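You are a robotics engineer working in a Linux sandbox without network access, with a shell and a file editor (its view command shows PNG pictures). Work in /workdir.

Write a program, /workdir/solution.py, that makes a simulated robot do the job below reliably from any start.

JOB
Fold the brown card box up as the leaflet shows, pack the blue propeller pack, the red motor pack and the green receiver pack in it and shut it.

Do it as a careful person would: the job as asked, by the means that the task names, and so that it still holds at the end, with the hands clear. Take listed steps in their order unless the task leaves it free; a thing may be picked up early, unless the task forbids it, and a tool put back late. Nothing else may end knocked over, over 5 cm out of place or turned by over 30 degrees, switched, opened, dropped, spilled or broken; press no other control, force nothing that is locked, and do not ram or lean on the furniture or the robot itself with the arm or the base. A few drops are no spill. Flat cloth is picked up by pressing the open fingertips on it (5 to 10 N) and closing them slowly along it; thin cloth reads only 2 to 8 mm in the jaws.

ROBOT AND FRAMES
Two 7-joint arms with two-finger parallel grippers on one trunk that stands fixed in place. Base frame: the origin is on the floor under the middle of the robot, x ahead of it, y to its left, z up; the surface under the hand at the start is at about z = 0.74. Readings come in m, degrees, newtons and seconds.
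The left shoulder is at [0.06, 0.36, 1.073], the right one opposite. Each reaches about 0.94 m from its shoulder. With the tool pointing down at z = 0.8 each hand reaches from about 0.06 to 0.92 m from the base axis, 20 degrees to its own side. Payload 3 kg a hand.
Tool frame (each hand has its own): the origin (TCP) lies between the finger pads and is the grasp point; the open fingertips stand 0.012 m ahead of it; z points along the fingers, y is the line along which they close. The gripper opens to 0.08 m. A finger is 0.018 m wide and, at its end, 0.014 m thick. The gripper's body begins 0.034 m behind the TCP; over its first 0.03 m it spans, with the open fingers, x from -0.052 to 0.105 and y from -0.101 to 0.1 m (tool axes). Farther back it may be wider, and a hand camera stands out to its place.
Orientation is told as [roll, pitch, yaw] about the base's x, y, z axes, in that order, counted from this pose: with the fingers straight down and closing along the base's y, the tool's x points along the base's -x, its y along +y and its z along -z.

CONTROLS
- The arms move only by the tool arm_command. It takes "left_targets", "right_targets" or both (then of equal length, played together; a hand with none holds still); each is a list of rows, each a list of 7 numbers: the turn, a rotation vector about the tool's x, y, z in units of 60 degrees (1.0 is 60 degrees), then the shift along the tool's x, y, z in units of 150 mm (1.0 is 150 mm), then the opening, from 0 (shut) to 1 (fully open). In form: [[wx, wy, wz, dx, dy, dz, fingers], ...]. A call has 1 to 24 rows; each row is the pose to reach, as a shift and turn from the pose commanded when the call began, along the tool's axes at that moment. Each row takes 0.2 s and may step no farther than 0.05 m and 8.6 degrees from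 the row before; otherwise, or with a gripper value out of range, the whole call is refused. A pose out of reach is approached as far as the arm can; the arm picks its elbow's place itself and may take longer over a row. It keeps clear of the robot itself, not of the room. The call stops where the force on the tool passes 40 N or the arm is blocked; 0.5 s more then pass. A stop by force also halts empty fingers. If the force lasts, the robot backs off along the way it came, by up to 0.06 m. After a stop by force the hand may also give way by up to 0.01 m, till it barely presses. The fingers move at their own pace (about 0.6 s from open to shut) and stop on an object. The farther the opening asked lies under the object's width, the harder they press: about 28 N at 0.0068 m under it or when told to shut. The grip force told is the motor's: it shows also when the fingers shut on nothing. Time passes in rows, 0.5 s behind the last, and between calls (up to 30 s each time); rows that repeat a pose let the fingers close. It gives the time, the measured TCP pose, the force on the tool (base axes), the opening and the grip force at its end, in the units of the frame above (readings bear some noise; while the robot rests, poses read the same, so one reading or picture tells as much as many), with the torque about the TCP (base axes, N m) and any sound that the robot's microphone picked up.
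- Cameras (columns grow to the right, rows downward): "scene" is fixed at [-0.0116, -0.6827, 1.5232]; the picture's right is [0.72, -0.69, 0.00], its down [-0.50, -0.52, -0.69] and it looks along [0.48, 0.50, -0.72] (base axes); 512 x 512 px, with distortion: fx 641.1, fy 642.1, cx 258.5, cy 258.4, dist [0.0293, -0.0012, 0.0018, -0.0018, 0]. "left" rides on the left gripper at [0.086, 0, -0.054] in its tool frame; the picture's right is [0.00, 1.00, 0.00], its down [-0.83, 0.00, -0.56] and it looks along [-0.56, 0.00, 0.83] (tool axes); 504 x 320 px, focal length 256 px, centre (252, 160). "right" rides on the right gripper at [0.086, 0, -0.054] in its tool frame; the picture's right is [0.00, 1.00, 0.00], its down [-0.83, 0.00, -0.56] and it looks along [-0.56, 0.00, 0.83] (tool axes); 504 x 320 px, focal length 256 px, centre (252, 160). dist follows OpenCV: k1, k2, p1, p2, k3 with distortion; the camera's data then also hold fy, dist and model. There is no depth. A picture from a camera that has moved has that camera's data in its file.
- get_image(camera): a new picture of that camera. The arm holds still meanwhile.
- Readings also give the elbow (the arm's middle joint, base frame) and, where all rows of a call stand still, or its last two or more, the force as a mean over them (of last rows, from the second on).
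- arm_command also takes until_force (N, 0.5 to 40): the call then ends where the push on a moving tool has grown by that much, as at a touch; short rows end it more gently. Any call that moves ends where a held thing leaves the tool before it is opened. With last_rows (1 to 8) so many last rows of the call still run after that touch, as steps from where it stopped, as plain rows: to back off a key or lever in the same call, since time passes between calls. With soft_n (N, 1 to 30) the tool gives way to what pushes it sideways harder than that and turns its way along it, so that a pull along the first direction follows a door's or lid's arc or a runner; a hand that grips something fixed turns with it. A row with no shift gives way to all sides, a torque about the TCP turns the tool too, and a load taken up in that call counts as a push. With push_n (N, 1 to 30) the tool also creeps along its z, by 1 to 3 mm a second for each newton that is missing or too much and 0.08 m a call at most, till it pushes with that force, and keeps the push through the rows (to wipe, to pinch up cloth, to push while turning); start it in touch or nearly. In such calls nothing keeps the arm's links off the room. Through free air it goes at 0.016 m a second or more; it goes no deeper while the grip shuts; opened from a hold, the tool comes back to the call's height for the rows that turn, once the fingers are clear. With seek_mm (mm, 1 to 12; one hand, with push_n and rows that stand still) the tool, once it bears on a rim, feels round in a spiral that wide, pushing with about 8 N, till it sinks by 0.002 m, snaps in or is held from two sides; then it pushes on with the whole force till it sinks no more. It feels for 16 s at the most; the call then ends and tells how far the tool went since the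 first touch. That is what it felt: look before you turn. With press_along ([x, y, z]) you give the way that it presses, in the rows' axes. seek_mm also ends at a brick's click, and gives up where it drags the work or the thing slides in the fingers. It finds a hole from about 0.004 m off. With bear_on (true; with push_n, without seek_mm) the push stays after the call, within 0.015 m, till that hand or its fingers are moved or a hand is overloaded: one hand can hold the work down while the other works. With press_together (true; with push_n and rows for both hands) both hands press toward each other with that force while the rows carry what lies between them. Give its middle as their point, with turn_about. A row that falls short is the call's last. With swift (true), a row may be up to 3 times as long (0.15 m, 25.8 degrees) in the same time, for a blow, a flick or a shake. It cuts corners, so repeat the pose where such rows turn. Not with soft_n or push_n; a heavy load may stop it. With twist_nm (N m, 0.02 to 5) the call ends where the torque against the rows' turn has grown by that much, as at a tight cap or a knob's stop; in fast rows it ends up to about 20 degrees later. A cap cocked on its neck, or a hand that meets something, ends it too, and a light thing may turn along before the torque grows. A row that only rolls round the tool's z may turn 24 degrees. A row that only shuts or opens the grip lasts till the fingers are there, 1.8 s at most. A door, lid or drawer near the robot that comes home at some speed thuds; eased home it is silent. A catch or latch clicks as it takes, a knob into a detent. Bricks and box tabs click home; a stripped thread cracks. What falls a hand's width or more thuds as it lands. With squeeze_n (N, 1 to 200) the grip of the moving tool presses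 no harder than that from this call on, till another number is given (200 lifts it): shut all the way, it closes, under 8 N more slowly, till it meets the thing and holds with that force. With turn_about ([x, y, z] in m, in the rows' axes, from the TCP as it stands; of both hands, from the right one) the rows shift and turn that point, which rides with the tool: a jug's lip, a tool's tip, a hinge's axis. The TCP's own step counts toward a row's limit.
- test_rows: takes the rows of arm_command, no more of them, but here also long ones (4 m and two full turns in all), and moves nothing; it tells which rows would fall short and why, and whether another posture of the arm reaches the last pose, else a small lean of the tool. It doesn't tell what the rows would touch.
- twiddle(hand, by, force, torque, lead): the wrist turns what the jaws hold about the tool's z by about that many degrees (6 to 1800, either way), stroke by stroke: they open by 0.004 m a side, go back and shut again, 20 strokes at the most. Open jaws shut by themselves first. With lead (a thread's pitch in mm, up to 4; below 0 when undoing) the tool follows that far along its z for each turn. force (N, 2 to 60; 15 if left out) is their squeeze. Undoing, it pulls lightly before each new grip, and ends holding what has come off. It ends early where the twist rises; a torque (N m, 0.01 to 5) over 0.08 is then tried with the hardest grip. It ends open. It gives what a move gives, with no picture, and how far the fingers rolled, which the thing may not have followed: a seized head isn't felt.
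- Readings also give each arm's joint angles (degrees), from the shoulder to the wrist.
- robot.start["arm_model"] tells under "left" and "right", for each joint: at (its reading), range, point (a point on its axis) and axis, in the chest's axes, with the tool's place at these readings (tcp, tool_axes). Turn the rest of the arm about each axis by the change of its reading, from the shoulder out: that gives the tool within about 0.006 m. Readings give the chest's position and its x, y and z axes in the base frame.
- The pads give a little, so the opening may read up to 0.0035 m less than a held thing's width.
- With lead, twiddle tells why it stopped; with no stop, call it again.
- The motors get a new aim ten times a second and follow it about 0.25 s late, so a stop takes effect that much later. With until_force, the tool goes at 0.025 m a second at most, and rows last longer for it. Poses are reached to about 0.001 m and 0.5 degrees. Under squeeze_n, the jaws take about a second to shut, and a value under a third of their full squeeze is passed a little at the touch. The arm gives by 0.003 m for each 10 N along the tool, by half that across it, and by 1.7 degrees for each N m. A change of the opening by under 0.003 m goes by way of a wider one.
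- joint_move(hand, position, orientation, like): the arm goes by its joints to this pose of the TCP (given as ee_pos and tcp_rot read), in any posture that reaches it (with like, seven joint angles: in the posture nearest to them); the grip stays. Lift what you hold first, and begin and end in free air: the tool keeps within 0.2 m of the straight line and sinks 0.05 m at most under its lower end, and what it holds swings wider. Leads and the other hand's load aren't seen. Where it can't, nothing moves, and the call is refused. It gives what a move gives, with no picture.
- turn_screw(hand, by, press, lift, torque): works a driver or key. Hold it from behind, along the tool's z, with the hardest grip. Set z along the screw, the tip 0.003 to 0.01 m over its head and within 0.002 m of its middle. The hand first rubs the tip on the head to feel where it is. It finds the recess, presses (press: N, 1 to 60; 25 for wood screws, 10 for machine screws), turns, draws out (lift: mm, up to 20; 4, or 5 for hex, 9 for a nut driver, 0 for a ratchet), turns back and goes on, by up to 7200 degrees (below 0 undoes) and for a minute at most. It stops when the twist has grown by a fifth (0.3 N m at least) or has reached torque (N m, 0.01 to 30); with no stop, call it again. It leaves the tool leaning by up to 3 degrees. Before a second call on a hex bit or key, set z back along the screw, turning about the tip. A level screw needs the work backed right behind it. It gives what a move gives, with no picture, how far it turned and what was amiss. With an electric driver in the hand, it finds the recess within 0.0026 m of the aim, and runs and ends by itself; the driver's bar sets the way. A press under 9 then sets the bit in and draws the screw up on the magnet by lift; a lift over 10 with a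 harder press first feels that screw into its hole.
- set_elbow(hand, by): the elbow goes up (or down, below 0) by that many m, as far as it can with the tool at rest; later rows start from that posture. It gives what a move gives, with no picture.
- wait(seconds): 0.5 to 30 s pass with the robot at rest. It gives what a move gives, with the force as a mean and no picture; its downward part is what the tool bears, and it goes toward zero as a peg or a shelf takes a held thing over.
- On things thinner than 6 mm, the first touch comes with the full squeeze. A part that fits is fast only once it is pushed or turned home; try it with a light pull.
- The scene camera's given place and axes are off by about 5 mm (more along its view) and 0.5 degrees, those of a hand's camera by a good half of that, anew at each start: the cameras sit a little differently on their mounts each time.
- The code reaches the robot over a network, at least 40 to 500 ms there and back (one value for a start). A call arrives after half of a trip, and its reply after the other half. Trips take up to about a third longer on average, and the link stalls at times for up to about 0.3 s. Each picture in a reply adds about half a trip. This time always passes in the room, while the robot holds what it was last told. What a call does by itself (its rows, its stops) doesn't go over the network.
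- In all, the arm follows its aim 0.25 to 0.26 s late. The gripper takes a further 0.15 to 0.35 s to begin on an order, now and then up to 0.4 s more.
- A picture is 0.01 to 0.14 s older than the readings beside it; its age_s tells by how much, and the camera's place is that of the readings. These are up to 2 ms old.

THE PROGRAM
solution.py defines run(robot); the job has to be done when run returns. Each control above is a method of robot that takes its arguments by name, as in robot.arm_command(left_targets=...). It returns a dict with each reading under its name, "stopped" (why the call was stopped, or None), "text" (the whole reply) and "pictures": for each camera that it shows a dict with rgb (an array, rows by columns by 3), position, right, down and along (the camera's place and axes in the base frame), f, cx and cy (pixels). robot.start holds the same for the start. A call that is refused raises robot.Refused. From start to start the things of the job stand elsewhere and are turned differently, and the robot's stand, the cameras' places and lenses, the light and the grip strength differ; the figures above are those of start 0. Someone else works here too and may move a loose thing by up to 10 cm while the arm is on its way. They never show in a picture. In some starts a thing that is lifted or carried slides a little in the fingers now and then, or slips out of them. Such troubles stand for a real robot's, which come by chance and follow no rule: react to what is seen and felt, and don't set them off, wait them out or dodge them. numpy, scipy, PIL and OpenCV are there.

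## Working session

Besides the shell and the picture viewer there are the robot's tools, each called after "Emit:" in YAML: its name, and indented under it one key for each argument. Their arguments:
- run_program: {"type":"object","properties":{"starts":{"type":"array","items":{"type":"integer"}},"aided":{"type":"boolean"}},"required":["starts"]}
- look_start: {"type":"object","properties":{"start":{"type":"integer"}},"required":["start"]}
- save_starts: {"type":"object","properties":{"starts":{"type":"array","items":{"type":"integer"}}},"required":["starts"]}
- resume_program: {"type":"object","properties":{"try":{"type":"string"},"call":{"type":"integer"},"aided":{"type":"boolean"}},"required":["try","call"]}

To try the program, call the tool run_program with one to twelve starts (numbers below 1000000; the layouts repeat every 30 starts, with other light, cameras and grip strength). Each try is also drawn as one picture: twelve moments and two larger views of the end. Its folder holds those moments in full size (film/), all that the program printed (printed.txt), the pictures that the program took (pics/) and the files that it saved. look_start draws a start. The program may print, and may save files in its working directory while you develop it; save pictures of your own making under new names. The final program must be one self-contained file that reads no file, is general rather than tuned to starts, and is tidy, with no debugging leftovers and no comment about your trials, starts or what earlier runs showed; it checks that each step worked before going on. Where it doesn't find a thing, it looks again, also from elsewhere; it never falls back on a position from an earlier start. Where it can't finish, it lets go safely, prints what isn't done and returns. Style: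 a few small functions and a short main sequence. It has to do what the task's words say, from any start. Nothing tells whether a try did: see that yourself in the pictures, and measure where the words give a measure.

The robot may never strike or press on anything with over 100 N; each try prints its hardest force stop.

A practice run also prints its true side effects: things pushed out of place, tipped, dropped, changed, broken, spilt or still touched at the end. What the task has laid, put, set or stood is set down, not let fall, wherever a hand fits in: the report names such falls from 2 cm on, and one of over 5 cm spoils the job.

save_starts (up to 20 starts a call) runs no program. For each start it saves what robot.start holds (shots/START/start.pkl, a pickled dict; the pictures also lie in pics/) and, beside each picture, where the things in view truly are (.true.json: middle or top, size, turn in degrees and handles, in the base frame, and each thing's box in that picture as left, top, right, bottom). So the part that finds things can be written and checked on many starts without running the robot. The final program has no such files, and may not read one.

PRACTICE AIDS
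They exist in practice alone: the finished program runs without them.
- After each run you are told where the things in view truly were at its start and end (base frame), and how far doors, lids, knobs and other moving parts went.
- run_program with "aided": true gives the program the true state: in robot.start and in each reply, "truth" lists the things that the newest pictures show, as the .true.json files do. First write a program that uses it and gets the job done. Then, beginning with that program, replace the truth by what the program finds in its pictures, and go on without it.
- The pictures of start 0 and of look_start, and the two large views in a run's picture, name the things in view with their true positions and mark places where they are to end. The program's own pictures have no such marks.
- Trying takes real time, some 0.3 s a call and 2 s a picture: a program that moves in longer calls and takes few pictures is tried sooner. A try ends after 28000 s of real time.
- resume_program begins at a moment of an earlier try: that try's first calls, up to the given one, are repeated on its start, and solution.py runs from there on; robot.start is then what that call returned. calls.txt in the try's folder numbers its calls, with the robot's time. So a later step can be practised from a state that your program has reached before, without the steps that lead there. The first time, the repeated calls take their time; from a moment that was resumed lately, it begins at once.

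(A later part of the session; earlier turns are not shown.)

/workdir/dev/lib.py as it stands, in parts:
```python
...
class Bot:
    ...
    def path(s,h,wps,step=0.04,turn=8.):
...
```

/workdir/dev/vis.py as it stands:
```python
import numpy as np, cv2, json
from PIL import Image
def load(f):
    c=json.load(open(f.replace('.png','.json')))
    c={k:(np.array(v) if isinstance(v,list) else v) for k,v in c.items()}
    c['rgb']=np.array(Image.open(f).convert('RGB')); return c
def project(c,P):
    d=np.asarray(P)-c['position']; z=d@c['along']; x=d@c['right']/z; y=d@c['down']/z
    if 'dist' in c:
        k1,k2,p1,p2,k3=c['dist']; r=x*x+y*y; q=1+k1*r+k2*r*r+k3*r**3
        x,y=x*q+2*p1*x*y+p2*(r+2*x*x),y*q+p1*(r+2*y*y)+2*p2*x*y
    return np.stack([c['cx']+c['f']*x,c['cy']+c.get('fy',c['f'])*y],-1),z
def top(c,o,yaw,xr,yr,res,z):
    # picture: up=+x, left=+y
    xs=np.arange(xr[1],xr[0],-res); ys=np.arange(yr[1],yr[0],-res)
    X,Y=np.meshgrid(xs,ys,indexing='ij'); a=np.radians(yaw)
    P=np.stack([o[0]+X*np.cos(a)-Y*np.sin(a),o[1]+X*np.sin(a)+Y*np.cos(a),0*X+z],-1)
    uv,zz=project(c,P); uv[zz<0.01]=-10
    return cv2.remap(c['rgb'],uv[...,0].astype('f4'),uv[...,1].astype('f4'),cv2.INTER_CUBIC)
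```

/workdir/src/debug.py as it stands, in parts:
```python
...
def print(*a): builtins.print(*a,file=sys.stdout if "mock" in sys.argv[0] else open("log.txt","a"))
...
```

Emit:
run_program:
  starts: [1,2,3,4,5,6]
  aided: true

```text
start 1: the program ran to its end; ended at 15 s after 181 calls; force stops 0; side effects: none; picture: runs/088_start1/film.png
truly, at the start (base frame, m): brown card box middle [0.411, -0.218, 0.741], turned 171.0 degrees; blue propeller pack middle [0.533, 0.011, 0.749], turned -88.0 degrees; brown card box inside top [0.41, -0.22, 0.743], turned 171.0 degrees; red motor pack middle [0.621, 0.11, 0.75], turned 74.0 degrees; green receiver pack middle [0.472, 0.065, 0.748], turned -75.0 degrees; light switch middle [0.786, 0.16, 1.15], turned to 9.0 degrees (shut -9.0, open 9.0); bearing carton middle [0.733, -0.012, 1.243], turned -87.0 degrees; box leaflet middle [0.699, -0.22, 0.873], turned -90.0 degrees; label carton middle [0.733, -0.275, 1.249], turned -94.0 degrees; lens carton middle [0.733, -0.191, 1.247], turned -89.0 degrees; brown card box left side middle [0.506, -0.234, 0.741], turned to -0.0 degrees (shut 90.0, open 0.0); skid carton middle [0.733, -0.103, 1.255], turned -92.0 degrees; lamp strip carton middle [0.733, -0.367, 1.262], turned -87.0 degrees; brown card box left back ear middle [0.488, -0.344, 0.741], turned to 0.0 degrees (shut 90.0, open 0.0); brown card box left front ear middle [0.524, -0.123, 0.741], turned to -0.0 degrees (shut 90.0, open 0.0); brown card box back wall middle [0.392, -0.329, 0.741], turned to -0.0 degrees (shut 90.0, open 0.0)
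truly, at the end (base frame, m): brown card box middle [0.411, -0.218, 0.741], turned 171.0 degrees; blue propeller pack middle [0.533, 0.011, 0.749], turned -88.0 degrees; brown card box inside top [0.41, -0.22, 0.743], turned 171.0 degrees; red motor pack middle [0.621, 0.11, 0.75], turned 74.0 degrees; green receiver pack middle [0.472, 0.065, 0.748], turned -75.0 degrees; brown card box left side middle [0.506, -0.234, 0.741], turned to -0.0 degrees (shut 90.0, open 0.0); brown card box inner wall middle [0.438, -0.051, 0.741], turned to 0.0 degrees (shut 90.0, open 0.0); brown card box back wall middle [0.392, -0.329, 0.741], turned to -0.0 degrees (shut 90.0, open 0.0); brown card box left back ear middle [0.488, -0.344, 0.741], turned to 0.0 degrees (shut 90.0, open 0.0); brown card box wall top middle [0.433, -0.079, 0.741], turned to -0.0 degrees (shut 90.0, open 0.0); brown card box front wall middle [0.429, -0.107, 0.741], turned to -0.0 degrees (shut 90.0, open 0.0); brown card box left front ear middle [0.524, -0.123, 0.741], turned to -0.0 degrees (shut 90.0, open 0.0); brown card box right side middle [0.315, -0.202, 0.741], turned to -0.0 degrees (shut 90.0, open 0.0); brown card box right back ear middle [0.297, -0.313, 0.741], turned to 0.0 degrees (shut 90.0, open 0.0); brown card box right front ear middle [0.333, -0.091, 0.741], turned to -0.0 degrees (shut 90.0, open 0.0); box leaflet middle [0.699, -0.22, 0.873], turned -90.0 degrees
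truly, parts that move: light switch turns from -9 (shut) to 9 (open) degrees: 9 at the start, 9 to 9 on the way, 9 at the end; brown card box left side turns from 90 (shut) to 0 (open) degrees: -0 at the start, -0 to -0 on the way, -0 at the end; brown card box left back ear turns from 90 (shut) to 0 (open) degrees: 0 at the start, 0 to 0 on the way, 0 at the end; brown card box left front ear turns from 90 (shut) to 0 (open) degrees: -0 at the start, -0 to -0 on the way, -0 at the end; brown card box back wall turns from 90 (shut) to 0 (open) degrees: -0 at the start, -0 to -0 on the way, -0 at the end; brown card box inner wall turns from 90 (shut) to 0 (open) degrees: 0 at the start, 0 to 0 on the way, 0 at the end; brown card box wall top turns from 90 (shut) to 0 (open) degrees: -0 at the start, -0 to -0 on the way, -0 at the end; brown card box front wall turns from 90 (shut) to 0 (open) degrees: -0 at the start, -0 to -0 on the way, -0 at the end

start 2: the program ran to its end; ended at 82 s after 181 calls; force stops 0; side effects: none; picture: runs/088_start2/film.png
truly, at the start (base frame, m): brown card box middle [0.43, 0.003, 0.741], turned 156.0 degrees; blue propeller pack middle [0.381, 0.242, 0.749], turned 68.0 degrees; brown card box inside top [0.429, 0.001, 0.743], turned 156.0 degrees; red motor pack middle [0.475, 0.25, 0.75], turned -87.0 degrees; green receiver pack middle [0.629, 0.213, 0.748], turned -129.0 degrees; brown card box left side middle [0.519, -0.036, 0.741], turned to -0.0 degrees (shut 90.0, open 0.0); brown card box left front ear middle [0.564, 0.067, 0.741], turned to -0.0 degrees (shut 90.0, open 0.0); brown card box front wall middle [0.475, 0.105, 0.741], turned to -0.0 degrees (shut 90.0, open 0.0); box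 leaflet middle [0.699, -0.07, 0.873], turned -90.0 degrees; brown card box left back ear middle [0.474, -0.139, 0.741], turned to 0.0 degrees (shut 90.0, open 0.0); brown card box back wall middle [0.385, -0.1, 0.741], turned to -0.0 degrees (shut 90.0, open 0.0); brown card box wall top middle [0.486, 0.132, 0.741], turned to -0.0 degrees (shut 90.0, open 0.0); brown card box right side middle [0.341, 0.042, 0.741], turned to -0.0 degrees (shut 90.0, open 0.0); brown card box inner wall middle [0.498, 0.158, 0.741], turned to -0.0 degrees (shut 90.0, open 0.0); brown card box right front ear middle [0.386, 0.145, 0.741], turned to -0.0 degrees (shut 90.0, open 0.0); brown card box right back ear middle [0.296, -0.061, 0.741], turned to 0.0 degrees (shut 90.0, open 0.0)
truly, at the end (base frame, m): brown card box middle [0.43, 0.003, 0.741], turned 156.0 degrees; blue propeller pack middle [0.381, 0.242, 0.749], turned 68.0 degrees; brown card box inside top [0.429, 0.001, 0.743], turned 156.0 degrees; red motor pack middle [0.475, 0.25, 0.75], turned -87.0 degrees; green receiver pack middle [0.629, 0.213, 0.748], turned -129.0 degrees; brown card box left lid wing middle [0.42, -0.236, 0.741], turned to 0.0 degrees (shut 90.0, open 0.0); brown card box front wall middle [0.475, 0.105, 0.741], turned to -0.0 degrees (shut 90.0, open 0.0); brown card box wall top middle [0.486, 0.132, 0.741], turned to -0.0 degrees (shut 90.0, open 0.0); brown card box left side middle [0.519, -0.036, 0.741], turned to -0.0 degrees (shut 90.0, open 0.0); brown card box right side middle [0.341, 0.042, 0.741], turned to -0.0 degrees (shut 90.0, open 0.0); brown card box left back ear middle [0.474, -0.139, 0.741], turned to 0.0 degrees (shut 90.0, open 0.0); brown card box left front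 ear middle [0.564, 0.067, 0.741], turned to -0.0 degrees (shut 90.0, open 0.0); brown card box lid middle [0.342, -0.198, 0.741], turned to -0.0 degrees (shut 90.0, open 0.0); brown card box right front ear middle [0.386, 0.145, 0.741], turned to -0.0 degrees (shut 90.0, open 0.0); brown card box inner wall middle [0.498, 0.158, 0.741], turned to -0.0 degrees (shut 90.0, open 0.0); brown card box back wall middle [0.385, -0.1, 0.741], turned to -0.0 degrees (shut 90.0, open 0.0)
truly, parts that move: brown card box left side turns from 90 (shut) to 0 (open) degrees: -0 at the start, -0 to -0 on the way, -0 at the end; brown card box left front ear turns from 90 (shut) to 0 (open) degrees: -0 at the start, -0 to -0 on the way, -0 at the end; brown card box front wall turns from 90 (shut) to 0 (open) degrees: -0 at the start, -0 to -0 on the way, -0 at the end; brown card box left back ear turns from 90 (shut) to 0 (open) degrees: 0 at the start, 0 to 0 on the way, 0 at the end; brown card box back wall turns from 90 (shut) to 0 (open) degrees: -0 at the start, -0 to -0 on the way, -0 at the end; brown card box wall top turns from 90 (shut) to 0 (open) degrees: -0 at the start, -0 to -0 on the way, -0 at the end; brown card box right side turns from 90 (shut) to 0 (open) degrees: -0 at the start, -0 to -0 on the way, -0 at the end; brown card box inner wall turns from 90 (shut) to 0 (open) degrees: -0 at the start, -0 to -0 on the way, -0 at the end

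start 3: the program ran to its end; ended at 25 s after 181 calls; force stops 0; side effects: none; picture: runs/088_start3/film.png
truly, at the start (base frame, m): brown card box middle [0.489, -0.171, 0.741], turned 156.0 degrees; blue propeller pack middle [0.393, 0.143, 0.749], turned -132.0 degrees; brown card box inside top [0.489, -0.173, 0.743], turned 156.0 degrees; red motor pack middle [0.453, 0.06, 0.75], turned -4.0 degrees; green receiver pack middle [0.548, 0.127, 0.748], turned 104.0 degrees; box leaflet middle [0.749, -0.163, 0.873], turned -90.0 degrees; label carton middle [0.783, -0.225, 1.249], turned -94.0 degrees; lamp strip carton middle [0.783, -0.317, 1.262], turned -87.0 degrees; brown card box left side middle [0.579, -0.21, 0.741], turned to -0.0 degrees (shut 90.0, open 0.0); connector carton middle [0.783, -0.407, 1.24], turned -92.0 degrees; brown card box left back ear middle [0.534, -0.312, 0.741], turned to 0.0 degrees (shut 90.0, open 0.0); brown card box left front ear middle [0.623, -0.107, 0.741], turned to -0.0 degrees (shut 90.0, open 0.0); brown card box inner wall middle [0.557, -0.016, 0.741], turned to -0.0 degrees (shut 90.0, open 0.0); brown card box back wall middle [0.445, -0.274, 0.741], turned to -0.0 degrees (shut 90.0, open 0.0); brown card box wall top middle [0.546, -0.042, 0.741], turned to -0.0 degrees (shut 90.0, open 0.0); brown card box front wall middle [0.534, -0.068, 0.741], turned to -0.0 degrees (shut 90.0, open 0.0)
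truly, at the end (base frame, m): brown card box middle [0.489, -0.171, 0.741], turned 156.0 degrees; blue propeller pack middle [0.393, 0.143, 0.749], turned -132.0 degrees; brown card box inside top [0.489, -0.173, 0.743], turned 156.0 degrees; red motor pack middle [0.453, 0.06, 0.75], turned -4.0 degrees; green receiver pack middle [0.548, 0.127, 0.748], turned 104.0 degrees; brown card box back wall middle [0.445, -0.274, 0.741], turned to -0.0 degrees (shut 90.0, open 0.0); brown card box right front ear middle [0.446, -0.029, 0.741], turned to -0.0 degrees (shut 90.0, open 0.0); brown card box right back ear middle [0.356, -0.235, 0.741], turned to 0.0 degrees (shut 90.0, open 0.0); brown card box left back ear middle [0.534, -0.312, 0.741], turned to 0.0 degrees (shut 90.0, open 0.0); brown card box inner wall middle [0.557, -0.016, 0.741], turned to -0.0 degrees (shut 90.0, open 0.0); brown card box wall top middle [0.546, -0.042, 0.741], turned to -0.0 degrees (shut 90.0, open 0.0); brown card box right side middle [0.4, -0.132, 0.741], turned to -0.0 degrees (shut 90.0, open 0.0); brown card box lid middle [0.402, -0.372, 0.741], turned to -0.0 degrees (shut 90.0, open 0.0); brown card box left side middle [0.579, -0.21, 0.741], turned to -0.0 degrees (shut 90.0, open 0.0); brown card box front wall middle [0.534, -0.068, 0.741], turned to -0.0 degrees (shut 90.0, open 0.0); brown card box right lid wing middle [0.321, -0.341, 0.741], turned to 0.0 degrees (shut 90.0, open 0.0)
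truly, parts that move: brown card box left side turns from 90 (shut) to 0 (open) degrees: -0 at the start, -0 to -0 on the way, -0 at the end; brown card box left back ear turns from 90 (shut) to 0 (open) degrees: 0 at the start, 0 to 0 on the way, 0 at the end; brown card box left front ear turns from 90 (shut) to 0 (open) degrees: -0 at the start, -0 to -0 on the way, -0 at the end; brown card box inner wall turns from 90 (shut) to 0 (open) degrees: -0 at the start, -0 to -0 on the way, -0 at the end; brown card box back wall turns from 90 (shut) to 0 (open) degrees: -0 at the start, -0 to -0 on the way, -0 at the end; brown card box wall top turns from 90 (shut) to 0 (open) degrees: -0 at the start, -0 to -0 on the way, -0 at the end; brown card box front wall turns from 90 (shut) to 0 (open) degrees: -0 at the start, -0 to -0 on the way, -0 at the end; brown card box right front ear turns from 90 (shut) to 0 (open) degrees: -0 at the start, -0 to -0 on the way, -0 at the end

start 4: the program ran to its end; ended at 37 s after 181 calls; force stops 0; side effects: none; picture: runs/088_start4/film.png
truly, at the start (base frame, m): brown card box middle [0.468, -0.169, 0.741], turned -168.0 degrees; blue propeller pack middle [0.471, 0.109, 0.749], turned -59.0 degrees; brown card box inside top [0.468, -0.17, 0.743], turned -168.0 degrees; red motor pack middle [0.585, 0.13, 0.75], turned 164.0 degrees; green receiver pack middle [0.589, 0.049, 0.748], turned 128.0 degrees; box leaflet middle [0.749, -0.22, 0.873], turned -90.0 degrees; brown card box left back ear middle [0.586, -0.257, 0.741], turned to 0.0 degrees (shut 90.0, open 0.0); brown card box left lid wing middle [0.6, -0.367, 0.741], turned to 0.0 degrees (shut 90.0, open 0.0); label carton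 middle [0.783, -0.275, 1.249], turned -94.0 degrees; brown card box back wall middle [0.492, -0.278, 0.741], turned to -0.0 degrees (shut 90.0, open 0.0); brown card box lid middle [0.515, -0.383, 0.741], turned to 0.0 degrees (shut 90.0, open 0.0); lens carton middle [0.783, -0.191, 1.247], turned -89.0 degrees; brown card box left side middle [0.562, -0.148, 0.741], turned to -0.0 degrees (shut 90.0, open 0.0); brown card box lid flap middle [0.537, -0.483, 0.741], turned to 0.0 degrees (shut 90.0, open 0.0); brown card box right lid wing middle [0.431, -0.405, 0.741], turned to 0.0 degrees (shut 90.0, open 0.0); brown card box right back ear middle [0.397, -0.299, 0.741], turned to 0.0 degrees (shut 90.0, open 0.0)
truly, at the end (base frame, m): brown card box middle [0.468, -0.169, 0.741], turned -168.0 degrees; blue propeller pack middle [0.471, 0.109, 0.749], turned -59.0 degrees; brown card box inside top [0.468, -0.17, 0.743], turned -168.0 degrees; red motor pack middle [0.585, 0.13, 0.75], turned 164.0 degrees; green receiver pack middle [0.589, 0.049, 0.748], turned 128.0 degrees; brown card box inner wall middle [0.431, -0.003, 0.741], turned to 0.0 degrees (shut 90.0, open 0.0); brown card box back wall middle [0.492, -0.278, 0.741], turned to -0.0 degrees (shut 90.0, open 0.0); brown card box wall top middle [0.437, -0.031, 0.741], turned to -0.0 degrees (shut 90.0, open 0.0); brown card box right back ear middle [0.397, -0.299, 0.741], turned to 0.0 degrees (shut 90.0, open 0.0); brown card box front wall middle [0.443, -0.059, 0.741], turned to -0.0 degrees (shut 90.0, open 0.0); brown card box right side middle [0.373, -0.19, 0.741], turned to -0.0 degrees (shut 90.0, open 0.0); brown card box left front ear middle [0.538, -0.038, 0.741], turned to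 -0.0 degrees (shut 90.0, open 0.0); brown card box left back ear middle [0.586, -0.257, 0.741], turned to 0.0 degrees (shut 90.0, open 0.0); brown card box lid middle [0.515, -0.383, 0.741], turned to 0.0 degrees (shut 90.0, open 0.0); brown card box left side middle [0.562, -0.148, 0.741], turned to -0.0 degrees (shut 90.0, open 0.0); brown card box right lid wing middle [0.431, -0.405, 0.741], turned to 0.0 degrees (shut 90.0, open 0.0)
truly, parts that move: brown card box left back ear turns from 90 (shut) to 0 (open) degrees: 0 at the start, 0 to 0 on the way, 0 at the end; brown card box left lid wing turns from 90 (shut) to 0 (open) degrees: 0 at the start, 0 to 0 on the way, 0 at the end; brown card box back wall turns from 90 (shut) to 0 (open) degrees: -0 at the start, -0 to -0 on the way, -0 at the end; brown card box lid turns from 90 (shut) to 0 (open) degrees: 0 at the start, 0 to 0 on the way, 0 at the end; brown card box left side turns from 90 (shut) to 0 (open) degrees: -0 at the start, -0 to -0 on the way, -0 at the end; brown card box lid flap turns from 90 (shut) to 0 (open) degrees: 0 at the start, 0 to 0 on the way, 0 at the end; brown card box right lid wing turns from 90 (shut) to 0 (open) degrees: 0 at the start, 0 to 0 on the way, 0 at the end; brown card box right back ear turns from 90 (shut) to 0 (open) degrees: 0 at the start, 0 to 0 on the way, 0 at the end

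start 5: the program ran to its end; ended at 78 s after 181 calls; force stops 0; side effects: none; picture: runs/088_start5/film.png
truly, at the start (base frame, m): brown card box middle [0.473, -0.14, 0.741], turned 179.0 degrees; blue propeller pack middle [0.391, 0.129, 0.749], turned -26.0 degrees; brown card box inside top [0.473, -0.141, 0.743], turned 179.0 degrees; red motor pack middle [0.551, 0.09, 0.75], turned -56.0 degrees; green receiver pack middle [0.579, 0.172, 0.748], turned -29.0 degrees; box leaflet middle [0.699, -0.17, 0.873], turned -90.0 degrees; brown card box left side middle [0.57, -0.14, 0.741], turned to -0.0 degrees (shut 90.0, open 0.0); brown card box left back ear middle [0.569, -0.252, 0.741], turned to 0.0 degrees (shut 90.0, open 0.0); brown card box back wall middle [0.472, -0.252, 0.741], turned to -0.0 degrees (shut 90.0, open 0.0); brown card box left front ear middle [0.571, -0.028, 0.741], turned to -0.0 degrees (shut 90.0, open 0.0); brown card box left lid wing middle [0.558, -0.363, 0.741], turned to 0.0 degrees (shut 90.0, open 0.0); brown card box front wall middle [0.474, -0.027, 0.741], turned to -0.0 degrees (shut 90.0, open 0.0); brown card box lid middle [0.471, -0.359, 0.741], turned to 0.0 degrees (shut 90.0, open 0.0); brown card box right side middle [0.376, -0.139, 0.741], turned to -0.0 degrees (shut 90.0, open 0.0); brown card box right back ear middle [0.375, -0.25, 0.741], turned to 0.0 degrees (shut 90.0, open 0.0); brown card box wall top middle [0.474, 0.002, 0.741], turned to -0.0 degrees (shut 90.0, open 0.0)
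truly, at the end (base frame, m): brown card box middle [0.473, -0.14, 0.741], turned 179.0 degrees; blue propeller pack middle [0.391, 0.129, 0.749], turned -26.0 degrees; brown card box inside top [0.473, -0.141, 0.743], turned 179.0 degrees; red motor pack middle [0.551, 0.09, 0.75], turned -56.0 degrees; green receiver pack middle [0.579, 0.172, 0.748], turned -29.0 degrees; brown card box inner wall middle [0.475, 0.03, 0.741], turned to 0.0 degrees (shut 90.0, open 0.0); brown card box back wall middle [0.472, -0.252, 0.741], turned to -0.0 degrees (shut 90.0, open 0.0); brown card box wall top middle [0.474, 0.002, 0.741], turned to -0.0 degrees (shut 90.0, open 0.0); brown card box front wall middle [0.474, -0.027, 0.741], turned to -0.0 degrees (shut 90.0, open 0.0); brown card box right back ear middle [0.375, -0.25, 0.741], turned to 0.0 degrees (shut 90.0, open 0.0); brown card box right front ear middle [0.377, -0.026, 0.741], turned to -0.0 degrees (shut 90.0, open 0.0); brown card box lid middle [0.471, -0.359, 0.741], turned to 0.0 degrees (shut 90.0, open 0.0); brown card box left back ear middle [0.569, -0.252, 0.741], turned to 0.0 degrees (shut 90.0, open 0.0); brown card box right lid wing middle [0.384, -0.361, 0.741], turned to 0.0 degrees (shut 90.0, open 0.0); brown card box left front ear middle [0.571, -0.028, 0.741], turned to -0.0 degrees (shut 90.0, open 0.0); brown card box right side middle [0.376, -0.139, 0.741], turned to -0.0 degrees (shut 90.0, open 0.0)
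truly, parts that move: brown card box left side turns from 90 (shut) to 0 (open) degrees: -0 at the start, -0 to -0 on the way, -0 at the end; brown card box left back ear turns from 90 (shut) to 0 (open) degrees: 0 at the start, 0 to 0 on the way, 0 at the end; brown card box back wall turns from 90 (shut) to 0 (open) degrees: -0 at the start, -0 to -0 on the way, -0 at the end; brown card box left front ear turns from 90 (shut) to 0 (open) degrees: -0 at the start, -0 to -0 on the way, -0 at the end; brown card box left lid wing turns from 90 (shut) to 0 (open) degrees: 0 at the start, 0 to 0 on the way, 0 at the end; brown card box front wall turns from 90 (shut) to 0 (open) degrees: -0 at the start, -0 to -0 on the way, -0 at the end; brown card box lid turns from 90 (shut) to 0 (open) degrees: 0 at the start, 0 to 0 on the way, 0 at the end; brown card box right side turns from 90 (shut) to 0 (open) degrees: -0 at the start, -0 to -0 on the way, -0 at the end

start 6: the program ran to its end; ended at 35 s after 181 calls; force stops 0; side effects: none; picture: runs/088_start6/film.png
truly, at the start (base frame, m): brown card box middle [0.482, -0.015, 0.741], turned 162.0 degrees; blue propeller pack middle [0.401, 0.175, 0.749], turned -174.0 degrees; brown card box inside top [0.481, -0.017, 0.743], turned 162.0 degrees; red motor pack middle [0.513, 0.232, 0.75], turned 68.0 degrees; green receiver pack middle [0.673, 0.172, 0.748], turned -143.0 degrees; lens carton middle [0.783, -0.091, 1.247], turned -89.0 degrees; box leaflet middle [0.749, -0.12, 0.873], turned -90.0 degrees; brown card box left back ear middle [0.54, -0.151, 0.741], turned to 0.0 degrees (shut 90.0, open 0.0); brown card box back wall middle [0.447, -0.122, 0.741], turned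 to -0.0 degrees (shut 90.0, open 0.0); brown card box left side middle [0.574, -0.045, 0.741], turned to -0.0 degrees (shut 90.0, open 0.0); brown card box left lid wing middle [0.496, -0.254, 0.741], turned to 0.0 degrees (shut 90.0, open 0.0); brown card box lid middle [0.415, -0.224, 0.741], turned to 0.0 degrees (shut 90.0, open 0.0); brown card box right back ear middle [0.355, -0.092, 0.741], turned to 0.0 degrees (shut 90.0, open 0.0); brown card box right side middle [0.39, 0.015, 0.741], turned to -0.0 degrees (shut 90.0, open 0.0); brown card box left front ear middle [0.609, 0.062, 0.741], turned to -0.0 degrees (shut 90.0, open 0.0); brown card box front wall middle [0.517, 0.092, 0.741], turned to -0.0 degrees (shut 90.0, open 0.0)
truly, at the end (base frame, m): brown card box middle [0.482, -0.015, 0.741], turned 162.0 degrees; blue propeller pack middle [0.401, 0.175, 0.749], turned -174.0 degrees; brown card box inside top [0.481, -0.017, 0.743], turned 162.0 degrees; red motor pack middle [0.513, 0.232, 0.75], turned 68.0 degrees; green receiver pack middle [0.673, 0.172, 0.748], turned -143.0 degrees; brown card box left lid wing middle [0.496, -0.254, 0.741], turned to 0.0 degrees (shut 90.0, open 0.0); brown card box lid middle [0.415, -0.224, 0.741], turned to 0.0 degrees (shut 90.0, open 0.0); brown card box right side middle [0.39, 0.015, 0.741], turned to -0.0 degrees (shut 90.0, open 0.0); brown card box front wall middle [0.517, 0.092, 0.741], turned to -0.0 degrees (shut 90.0, open 0.0); brown card box right front ear middle [0.424, 0.122, 0.741], turned to -0.0 degrees (shut 90.0, open 0.0); brown card box lid flap middle [0.383, -0.321, 0.741], turned to 0.0 degrees (shut 90.0, open 0.0); brown card box wall top middle [0.525, 0.119, 0.741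], turned to -0.0 degrees (shut 90.0, open 0.0); brown card box back wall middle [0.447, -0.122, 0.741], turned to -0.0 degrees (shut 90.0, open 0.0); brown card box left back ear middle [0.54, -0.151, 0.741], turned to 0.0 degrees (shut 90.0, open 0.0); brown card box inner wall middle [0.534, 0.146, 0.741], turned to -0.0 degrees (shut 90.0, open 0.0); brown card box right lid wing middle [0.331, -0.2, 0.741], turned to 0.0 degrees (shut 90.0, open 0.0)
truly, parts that move: brown card box left back ear turns from 90 (shut) to 0 (open) degrees: 0 at the start, 0 to 0 on the way, 0 at the end; brown card box back wall turns from 90 (shut) to 0 (open) degrees: -0 at the start, -0 to -0 on the way, -0 at the end; brown card box left side turns from 90 (shut) to 0 (open) degrees: -0 at the start, -0 to -0 on the way, -0 at the end; brown card box left lid wing turns from 90 (shut) to 0 (open) degrees: 0 at the start, 0 to 0 on the way, 0 at the end; brown card box lid turns from 90 (shut) to 0 (open) degrees: 0 at the start, 0 to 0 on the way, 0 at the end; brown card box right back ear turns from 90 (shut) to 0 (open) degrees: 0 at the start, 0 to 0 on the way, 0 at the end; brown card box right side turns from 90 (shut) to 0 (open) degrees: -0 at the start, -0 to -0 on the way, -0 at the end; brown card box left front ear turns from 90 (shut) to 0 (open) degrees: -0 at the start, -0 to -0 on the way, -0 at the end
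```

```bash
cd /workdir; cat > dev/scanshow.py <<'E'
import glob,sys,ast,re,collections
R={}
for f in glob.glob(f'runs/{sys.argv[1]}_*/log.txt'):
    for l in open(f):
        try: n,x,y,t,k=ast.literal_eval(l)
        except: continue
        R[n,x,y]=(t,k)
def code(t):
    if 'every row is in reach' in t: return '.'
    h='L' if t.startswith('left') else 'R' if t.startswith('right') else '?'
    if 'left hand would' in t and 'right hand would' in t: h='B'
    return h+('b' if 'body' in t else 'a' if 'other arm' in t else 'j')
N=list(dict.fromkeys(k[0] for k in R)); X=sorted({k[1] for k in R}); Y=sorted({k[2] for k in R})
print('y',Y)
for n in N:
    print(n.ljust(7),' | '.join(f"{x}: "+''.join(code(R[n,x,y][0]).ljust(2) if (n,x,y) in R else '  ' for y in Y) for x in X))
if len(sys.argv)>2:
    for a in sys.argv[2:]:
        n,x,y=a.split(','); t,k=R[n,int(x),int(y)]; print(a,t[:400],[k[int(r)-1] for r in re.findall(r'row (\d+)',t)][:4])
E
python3 dev/scanshow.py 088
```

```text
y [-280, -240, -200, -160, -120, -80, -40, 0, 40, 80]
side+   350: . . . . . . . . . .  | 364: . . . . . . . . . .  | 390: . . . . . . . . . .  | 414: . . . . . . . . . .  | 464: . . . . . . . . . .  | 514: . . . . . . . . . . 
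side-   350: Lb. . . . . . . . Lj | 364: Lb. . . . . . . . Lj | 390: . . . . . . . . . .  | 414: . . . . . . . . . .  | 464: . . . . . . . . . .  | 514: . . . . . . . . . . 
fside+  350: . . . . . . . . . .  | 364: . . . . . . . . . .  | 390: . . . . . . . . . .  | 414: . . . . . . . . . .  | 464: Lj. . . . . . . . .  | 514: LjLj. . . . . . . . 
fside-  350: . . . . . . . . . La | 364: . . . . . . . . . .  | 390: . . . . . . . . . .  | 414: . . . . . . . . . .  | 464: . . . . . . . . . .  | 514: . . . . . . . . . . 
ear++   350: . . . . . . . . . .  | 364: . . . . . . . . . .  | 390: . . . . . . . . . .  | 414: . . . . . . . . . .  | 464: . . . . . . . . . .  | 514: . . . . . . . . . . 
ear-+   350: . . . . . . . . LjLj | 364: . . . . . . . . LjLj | 390: . . . . . . . . . Lj | 414: . . . . . . . . . .  | 464: . . . . . . . . . .  | 514: . . . . . . . . . . 
ear+-   350: . . . . . . . . . .  | 364: . . . . . . . . . .  | 390: . . . . . . . . . .  | 414: . . . . . . . . . .  | 464: . . . . . . . . . .  | 514: . . . . . . . . . . 
ear--   350: BaLaLbLb. . . . . Lj | 364: LbLbLb. . . . . . Lj | 390: . . . . . . . . . .  | 414: . . . . . . . . . .  | 464: Lj. . . . . . . . .  | 514: Lj. . . . . . . . . 
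raise   350: LaLaLa. . . . . . .  | 364: LaLaLaLaLaLa. . . .  | 390: LaLaLaLa. . . . . .  | 414: LaLaLa. . . . . . .  | 464: La. . . . . . . . .  | 514: . . . . . . . . . . 
lock    350: . . . . . . . . . .  | 364: . . . . . . . . . .  | 390: . . LaLaLa. . . . .  | 414: . . La. . . . . . .  | 464: LaLa. . . . . . . .  | 514: . . . . . . . . . . 
wing+   350: BaLaLa. . . . . . .  | 364: BaBaLa. . . . . . .  | 390: LjLjLj. . . . . . .  | 414: LjLjLj. . . . . . .  | 464: LjLjLj. . . . . . .  | 514: LjLjLjLj. . . . . . 
wing-   350: BaBaLaBaBaLbLb. . Lj | 364: BaBaBaLbLbLb. . . .  | 390: LjBaBaLbLbLb. . . .  | 414: LaLjLj. . . . . . .  | 464: LjLjLj. . . . . . .  | 514: LjLjLjLj. . . . . . 
fwing+  350: . . . . . . . . . .  | 364: . . . . . . . . . .  | 390: . . . . . . . . . .  | 414: . . . . . . . . . .  | 464: . . . . . . . . . .  | 514: . . . . . . . . . . 
fwing-  350: BaLjLbLbLb. . . . Lj | 364: LjLj. . . . . . . .  | 390: LjLj. . . . . . . .  | 414: LjLjLj. . . . . . .  | 464: LjLjLj. . . . . . .  | 514: LjLjLjLj. . . . . . 
lift    350: . . . . . . . . . .  | 364: . . . . . . . . . .  | 390: . . . . . . . . . .  | 414: . . . . . . . . . .  | 464: . . . . . . . . . .  | 514: . . . . . . . . . . 
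back    350: . . . . . . . . . .  | 364: . . . . . . . . . .  | 390: . . . . RaRaRaRaRaRa | 414: . . . . . RaRaRaRaRa | 464: . . . . . . . . RaRa | 514: . . . . . . . . . . 
packs   350: . . . . . . . . . .  | 364: . . . . . . . . . .  | 390: . . . . . . . . . .  | 414: . . . . . . . . . .  | 464: . . . . . . . . . .  | 514: Lj. . . . . . . . . 
shut    350: . . . . . . . . . .  | 364: . . . . . . . . . Rj | 390: . . . . . . . . . .  | 414: . . . . . . . . . .  | 464: . . . . . . . . . .  | 514: . . . . . . . . . . 
```

```bash
cd /workdir; python3 dev/scanshow.py 088 raise,364,-80 raise,364,-200 raise,414,-200 lock,390,-160 lock,464,-240 wing+,414,-200 wing-,364,-80 wing-,364,-160 wing-,414,-200 fwing-,414,-200 fwing-,350,-120 back,414,-40 back,390,0 back,464,40 ear--,350,-160 ear--,350,-240 ear-+,350,40 side-,350,-280 | tail -18
```

```text
raise,364,-80 left hand would fall short: row 19 (row 19: the arm would meet the other arm; short by 0.006 m and 1.0 degrees; another posture of the arm reaches the last pose) ['raise_front:310', 'raise_front:310']
raise,364,-200 left hand would fall short: row 18, 19, 20, 21 (row 18: the arm would meet the other arm; short by 0.004 m and 0.0 degrees; another posture of the arm reaches the last pose) ['raise_front:310', 'raise_front:310']
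raise,414,-200 left hand would fall short: row 19, 20 (row 19: the arm would meet the other arm; short by 0.028 m and 4.0 degrees; another posture of the arm reaches the last pose) ['raise_front:310', 'raise_front:310']
lock,390,-160 left hand would fall short: row 17, 18 (row 17: the arm would meet the other arm; short by 0.005 m and 0.0 degrees; another posture of the arm reaches the last pose) ['lock_front:328', 'lock_front:328']
lock,464,-240 left hand would fall short: row 18 (row 18: the arm would meet the other arm; short by 0.02 m and 0.0 degrees; no clear posture reaches the last pose from here; it does with the tool turned by [-30.0, 0.0, 0.0] degrees about the base axes) ['lock_front:331', 'lock_front:331']
wing+,414,-200 left hand would fall short: row 5, 6, 7, 8, 9, 10, 11, 12, 13, 14, 15, 16, 17, 18, 19, 20, 21, 22, 23 (row 5: the arm is stretched; short by 0.01 m and 0.0 degrees; no clear posture reaches the last pose from here) ['travel:168', 'travel:168']
wing-,364,-80 left hand would fall short: row 7, 8, 9, 10, 11, 12, 13, 14, 15, 16, 17, 18, 19, 20, 21, 22, 23 (row 7: the arm would meet the robot's body; short by 0.032 m and 4.0 degrees; no clear posture reaches the last pose from here; it does with the tool turned by [-11.0, 11.0, 0.0] degrees about the base axes) ['lift_edge:230', 'lift_edge:230']
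wing-,364,-160 left hand would fall short: row 7, 8, 9, 10, 11, 12, 13, 14, 15, 16, 17, 18, 19, 20, 21, 22, 23 (row 7: the arm would meet the robot's body; short by 0.045 m and 5.0 degrees; no clear posture reaches the last pose from here; it does with the tool turned by [-21.0, 21.0, 0.0] degrees about the base axes) ['lift_edge:230', 'lift_edge:230']
wing-,414,-200 left hand would fall short: row 5, 6, 7, 8, 9, 10, 11, 12, 13, 14, 15, 16, 17, 18, 19, 20, 21, 22, 23 (row 5: the arm is stretched; short by 0.012 m and 0.0 degrees; no clear posture reaches the last pose from here; it does with the tool turned by [-30.0, 0.0, -1.0] degrees about the base axes) ['travel:168', 'travel:168']
fwing-,414,-200 left hand would fall short: row 20, 21 (row 20: the arm is stretched; short by 0.009 m and 0.0 degrees; another posture of the arm reaches the last pose) ['crease:269', 'crease:269']
fwing-,350,-120 left hand would fall short: row 7, 8 (row 7: the arm would meet the robot's body; short by 0.036 m and 0.0 degrees; another posture of the arm reaches the last pose) ['crease:267', 'crease:267']
back,414,-40 right hand would fall short: row 14 (row 14: the arm would meet the other arm; short by 0.005 m and 1.0 degrees; another posture of the arm reaches the last pose) ['raise_back:396', 'raise_back:396']
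back,390,0 right hand would fall short: row 14 (row 14: the arm would meet the other arm; short by 0.006 m and 2.0 degrees; another posture of the arm reaches the last pose) ['raise_back:396', 'raise_back:396']
back,464,40 right hand would fall short: row 14 (row 14: the arm would meet the other arm; short by 0.004 m and 1.0 degrees; another posture of the arm reaches the last pose) ['raise_back:396', 'raise_back:396']
ear--,350,-160 left hand would fall short: row 7 (row 7: the arm would meet the robot's body; short by 0.021 m and 0.0 degrees; another posture of the arm reaches the last pose) ['fold_ear:295', 'fold_ear:295']
ear--,350,-240 left hand would fall short: row 5, 6 (row 5: the arm would meet the other arm; short by 0.025 m and 0.0 degrees; another posture of the arm reaches the last pose) ['travel:168', 'travel:168']
ear-+,350,40 left hand would fall short: row 4, 5, 6, 7 (row 4: joint 4 at its end (1 is at the shoulder); short by 0.019 m and 10.0 degrees; another posture of the arm reaches the last pose) ['travel:168', 'travel:168']
side-,350,-280 left hand would fall short: row 7, 8, 9, 10, 11, 12, 13, 14, 15, 16, 17, 18, 19, 20, 21, 22, 23 (row 7: the arm would meet the robot's body; short by 0.032 m and 4.0 degrees; no clear posture reaches the last pose from here; it does with the tool turned by [-15.0, 0.0, 0.0] degrees about the base axes) ['lift_edge:230', 'lift_edge:230']
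```

```bash
cd /workdir; grep -n -A12 "^def fold_sides\|^def fold_ears\|^def fold_wings\|^def push_blank\|^def let_go" old/src_v1/fold.py; ls runs/086_start2/ runs/086_start2/pics | head -40; cat runs/086_start2/pics/$(ls runs/086_start2/pics | grep json | sed -n 5p); python3 - <<'E'
import pickle
for s in range(0,30,3):
    st=pickle.load(open(f'/workdir/shots/{s}/start.pkl','rb')); print(s,{c:{k:v for k,v in p.items() if k in('f','fy','cx','cy','dist','model')} for c,p in st['pictures'].items() if c!='scene'})
print(st['pictures']['left'].keys())
E
```

```text
17:def let_go(arms, hand):
18-    return [arms.shifted(hand, (0, 0, 10), pace=5), arms.above(hand)]
19-
20-
21-def hold(arms, hand, spot, z=CARD, gap=80, force=28, lean=-22):
22-    """Presses the box down at `spot`, with the fingertips at height z and the wrist leaning out of the way."""
23-    def at(height, pace):
24-        return spot.tip(0, 0, height + 0.15 * abs(lean), 0, gap, (lean, 0), pace=pace)
25-
26-    arms.go(hand, *let_go(arms, hand))
27-    arms.go(hand, *descent(at, z, force - 4), rest=2)
28-    for _ in range(3):
29-        if abs(excess := arms.force(hand)[2] - force) > 2:
--
37:def push_blank(arms, box, goal):
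38-    """Pushes the flat blank toward `goal` by its edges, with one finger at each end."""
39-    front, back = (np.sign(goal.local(box.point(0, y))[0]) for y in (158, -325))
40-    spots = [(69, -325)] if back > 0 else [(-69, -325), (-130, -105)]
41-    spots = {"left": (front * (SIDE_X + 9), 158),
42-             "right": max(spots, key=lambda spot: np.linalg.norm(box.point(*spot)[:2] - SHOULDER["right"]))}
43-    down, along = {}, {}
44-    for hand, (x, y) in spots.items():
45-        lean = (25 * (hand == "right" and back < 0), 0)
46-        low = 1.5 + 0.155 * lean[0]
47-        down[hand] = [arms.above(hand)] + [box.tip(x + 9 * np.sign(x), y + 5 * AWAY[hand], low + z, lean=lean, pace=pace)
48-                                           for z, pace in ((50, 40), (18, 40), (4, 8), (0, 2))]
49-        along[hand] = [goal.tip(x, y, low, lean=lean, pace=8)]
--
108:def fold_sides(arms, box):
109-    crack_both(arms, box, SIDE_X, 0, WALL)
110-    arms.both(left=[box.tip(-60, 130, CLEAR, -45, 50), box.tip(0, 110, CLEAR, ACROSS["left"], 50)],
111-              right=[box.tip(80, -120, CLEAR, 45, 80)])
112-    box = true_box(arms, "left", "right")
113-    hold_end(arms, box, "right", -155)
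114-    for side in (1, -1):
115-        crease(arms, box, "left", side, SIDE_X, 20, WALL, 130)
116-
117-
118-def fold_ear(arms, box, hand, side, end):
119-    """Sweeps one ear round and then pinches it toward its side wall, so that it comes to rest square."""
120-    def jaws(x, y, gap, z=35, pace=40):
--
136:def fold_ears(arms, box):
137-    for side in (-1, 1):
138-        fold_ear(arms, box, "left", side, 1)
139-    near = box.origin[0] < 450
140-    if near:
141-        hold_end(arms, box, "right", -240)
142-        fold_ear(arms, box, "left", -1, -1)
143-    arms.go("left", arms.above("left"), box.tip(0, 177, CLEAR, ACROSS["left"], 80, (0, 20)))
144-    hold_end(arms, box, "left", 177)
145-    for side in (1, -1)[:2 - int(near)]:
146-        fold_ear(arms, box, "right", side, -1)
147-
148-
--
217:def fold_wings(arms, box):
218-    arms.both(left=[box.tip(-110, 0, CLEAR), box.tip(-128, -150, CLEAR, lean=(0, 13))])
219-    crack_both(arms, box, WING_X, -236, WING)
220-    arms.both(left=[box.tip(-80, -100, CLEAR, -45, 50, (0, 15)), box.tip(0, -60, CLEAR, ACROSS["left"], 80, (0, 20))],
221-              right=[box.tip(100, -270, CLEAR, 20, 50, (0, -15)), box.tip(80, -270, CLEAR, ACROSS["right"], 50, (0, -15))])
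222-    box = true_box(arms, "left", "right")
223-    hold_end(arms, box, "left", -81, z=49, lean=-18)
224-    crease(arms, box, "right", 1, WING_X, -255, WING, 177, 15)
225-    hold_end(arms, box, "right", -330, gap=70)
226-    arms.go("left", *let_go(arms, "left"), box.tip(-90, -160, CLEAR, ACROSS["left"], 50, (0, 17)))
227-    crease(arms, box, "left", -1, WING_X, -215, WING, 177, 17)
228-
229-
runs/086_start2/:
calls.txt
film
film.png
joints.txt
log.txt
pics
printed.txt
solution.py

runs/086_start2/pics:
000_left.json
000_left.png
000_right.json
000_right.png
000_scene.json
000_scene.png
002_right.json
002_right.png
003_left.json
003_left.png
009_right.json
009_right.png
010_left.json
010_left.png
015_right.json
015_right.png
016_left.json
016_left.png
021_right.json
021_right.png
023_left.json
023_left.png
071_left.json
071_left.png
072_right.json
072_right.png
089_left.json
089_left.png
117_left.json
{"position": [0.4697, 0.1266, 0.9881], "right": [0.4005, 0.9163, -0.0026], "down": [0.8364, -0.3644, 0.4095], "along": [0.3742, -0.1662, -0.9123], "f": 256.2, "cx": 252.0, "cy": 160.0, "age_s": 0.048}0 {'right': {'f': 256.2, 'cx': 252.0, 'cy': 160.0}, 'left': {'f': 256.2, 'cx': 252.0, 'cy': 160.0}}
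3 {'right': {'f': 256.2, 'cx': 252.0, 'cy': 160.0}, 'left': {'f': 256.2, 'cx': 252.0, 'cy': 160.0}}
6 {'right': {'f': 256.2, 'cx': 252.0, 'cy': 160.0}, 'left': {'f': 256.2, 'cx': 252.0, 'cy': 160.0}}
9 {'right': {'f': 256.2, 'cx': 252.0, 'cy': 160.0}, 'left': {'f': 256.2, 'cx': 252.0, 'cy': 160.0}}
12 {'right': {'f': 256.2, 'cx': 252.0, 'cy': 160.0}, 'left': {'f': 256.2, 'cx': 252.0, 'cy': 160.0}}
15 {'right': {'f': 256.2, 'cx': 252.0, 'cy': 160.0}, 'left': {'f': 256.2, 'cx': 252.0, 'cy': 160.0}}
18 {'right': {'f': 256.2, 'cx': 252.0, 'cy': 160.0}, 'left': {'f': 256.2, 'cx': 252.0, 'cy': 160.0}}
21 {'right': {'f': 256.2, 'cx': 252.0, 'cy': 160.0}, 'left': {'f': 256.2, 'cx': 252.0, 'cy': 160.0}}
24 {'right': {'f': 256.2, 'cx': 252.0, 'cy': 160.0}, 'left': {'f': 256.2, 'cx': 252.0, 'cy': 160.0}}
27 {'right': {'f': 256.2, 'cx': 252.0, 'cy': 160.0}, 'left': {'f': 256.2, 'cx': 252.0, 'cy': 160.0}}
dict_keys(['position', 'right', 'down', 'along', 'f', 'cx', 'cy', 'age_s', 'rgb'])
```

```bash
cd /workdir; cat dev/mont.py; python3 - <<'E'
import sys; sys.path[:0]=['dev']
from vis import *; from lay import L
import glob
T=[]
for s in (1,5,10,15,19,23):
    c=load(f'shots/{s}/pics/000_scene.png'); t=L[s]['box leaflet']['centre']
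    im=top(c,(t[0]-0.0965,t[1]),0,(-0.4,0.3),(-0.6,0.65),0.0025,0.74).copy()
    for y in range(-600,651,100):
        cv2.line(im,(int((650-y)/2.5),0),(int((650-y)/2.5),8),(255,0,0),1)
    cv2.line(im,(int((650-450)/2.5),0),(int((650-450)/2.5),280),(255,0,0),1)
    T.append(im)
Image.fromarray(np.vstack([np.hstack(T[:3]),np.hstack(T[3:])])).save('/tmp/a.png')
E
```

```text
import sys
from PIL import Image, ImageDraw
# usage: mont.py out cols scale files...
out,cols,sc=sys.argv[1],int(sys.argv[2]),float(sys.argv[3]); fs=sys.argv[4:]
ims=[]
for f in fs:
    im=Image.open(f).convert('RGB')
    if ('_left' in f or '_right' in f): im=im.rotate(180)
    im=im.resize((int(im.width*sc),int(im.height*sc)),Image.LANCZOS)
    ImageDraw.Draw(im).text((3,3),f.split('/')[-1],fill=(255,255,0))
    ims.append(im)
w=max(i.width for i in ims);h=max(i.height for i in ims)
W=Image.new('RGB',(w*cols,h*((len(ims)+cols-1)//cols)))
for i,im in enumerate(ims): W.paste(im,((i%cols)*w,(i//cols)*h))
W.save(out)
```

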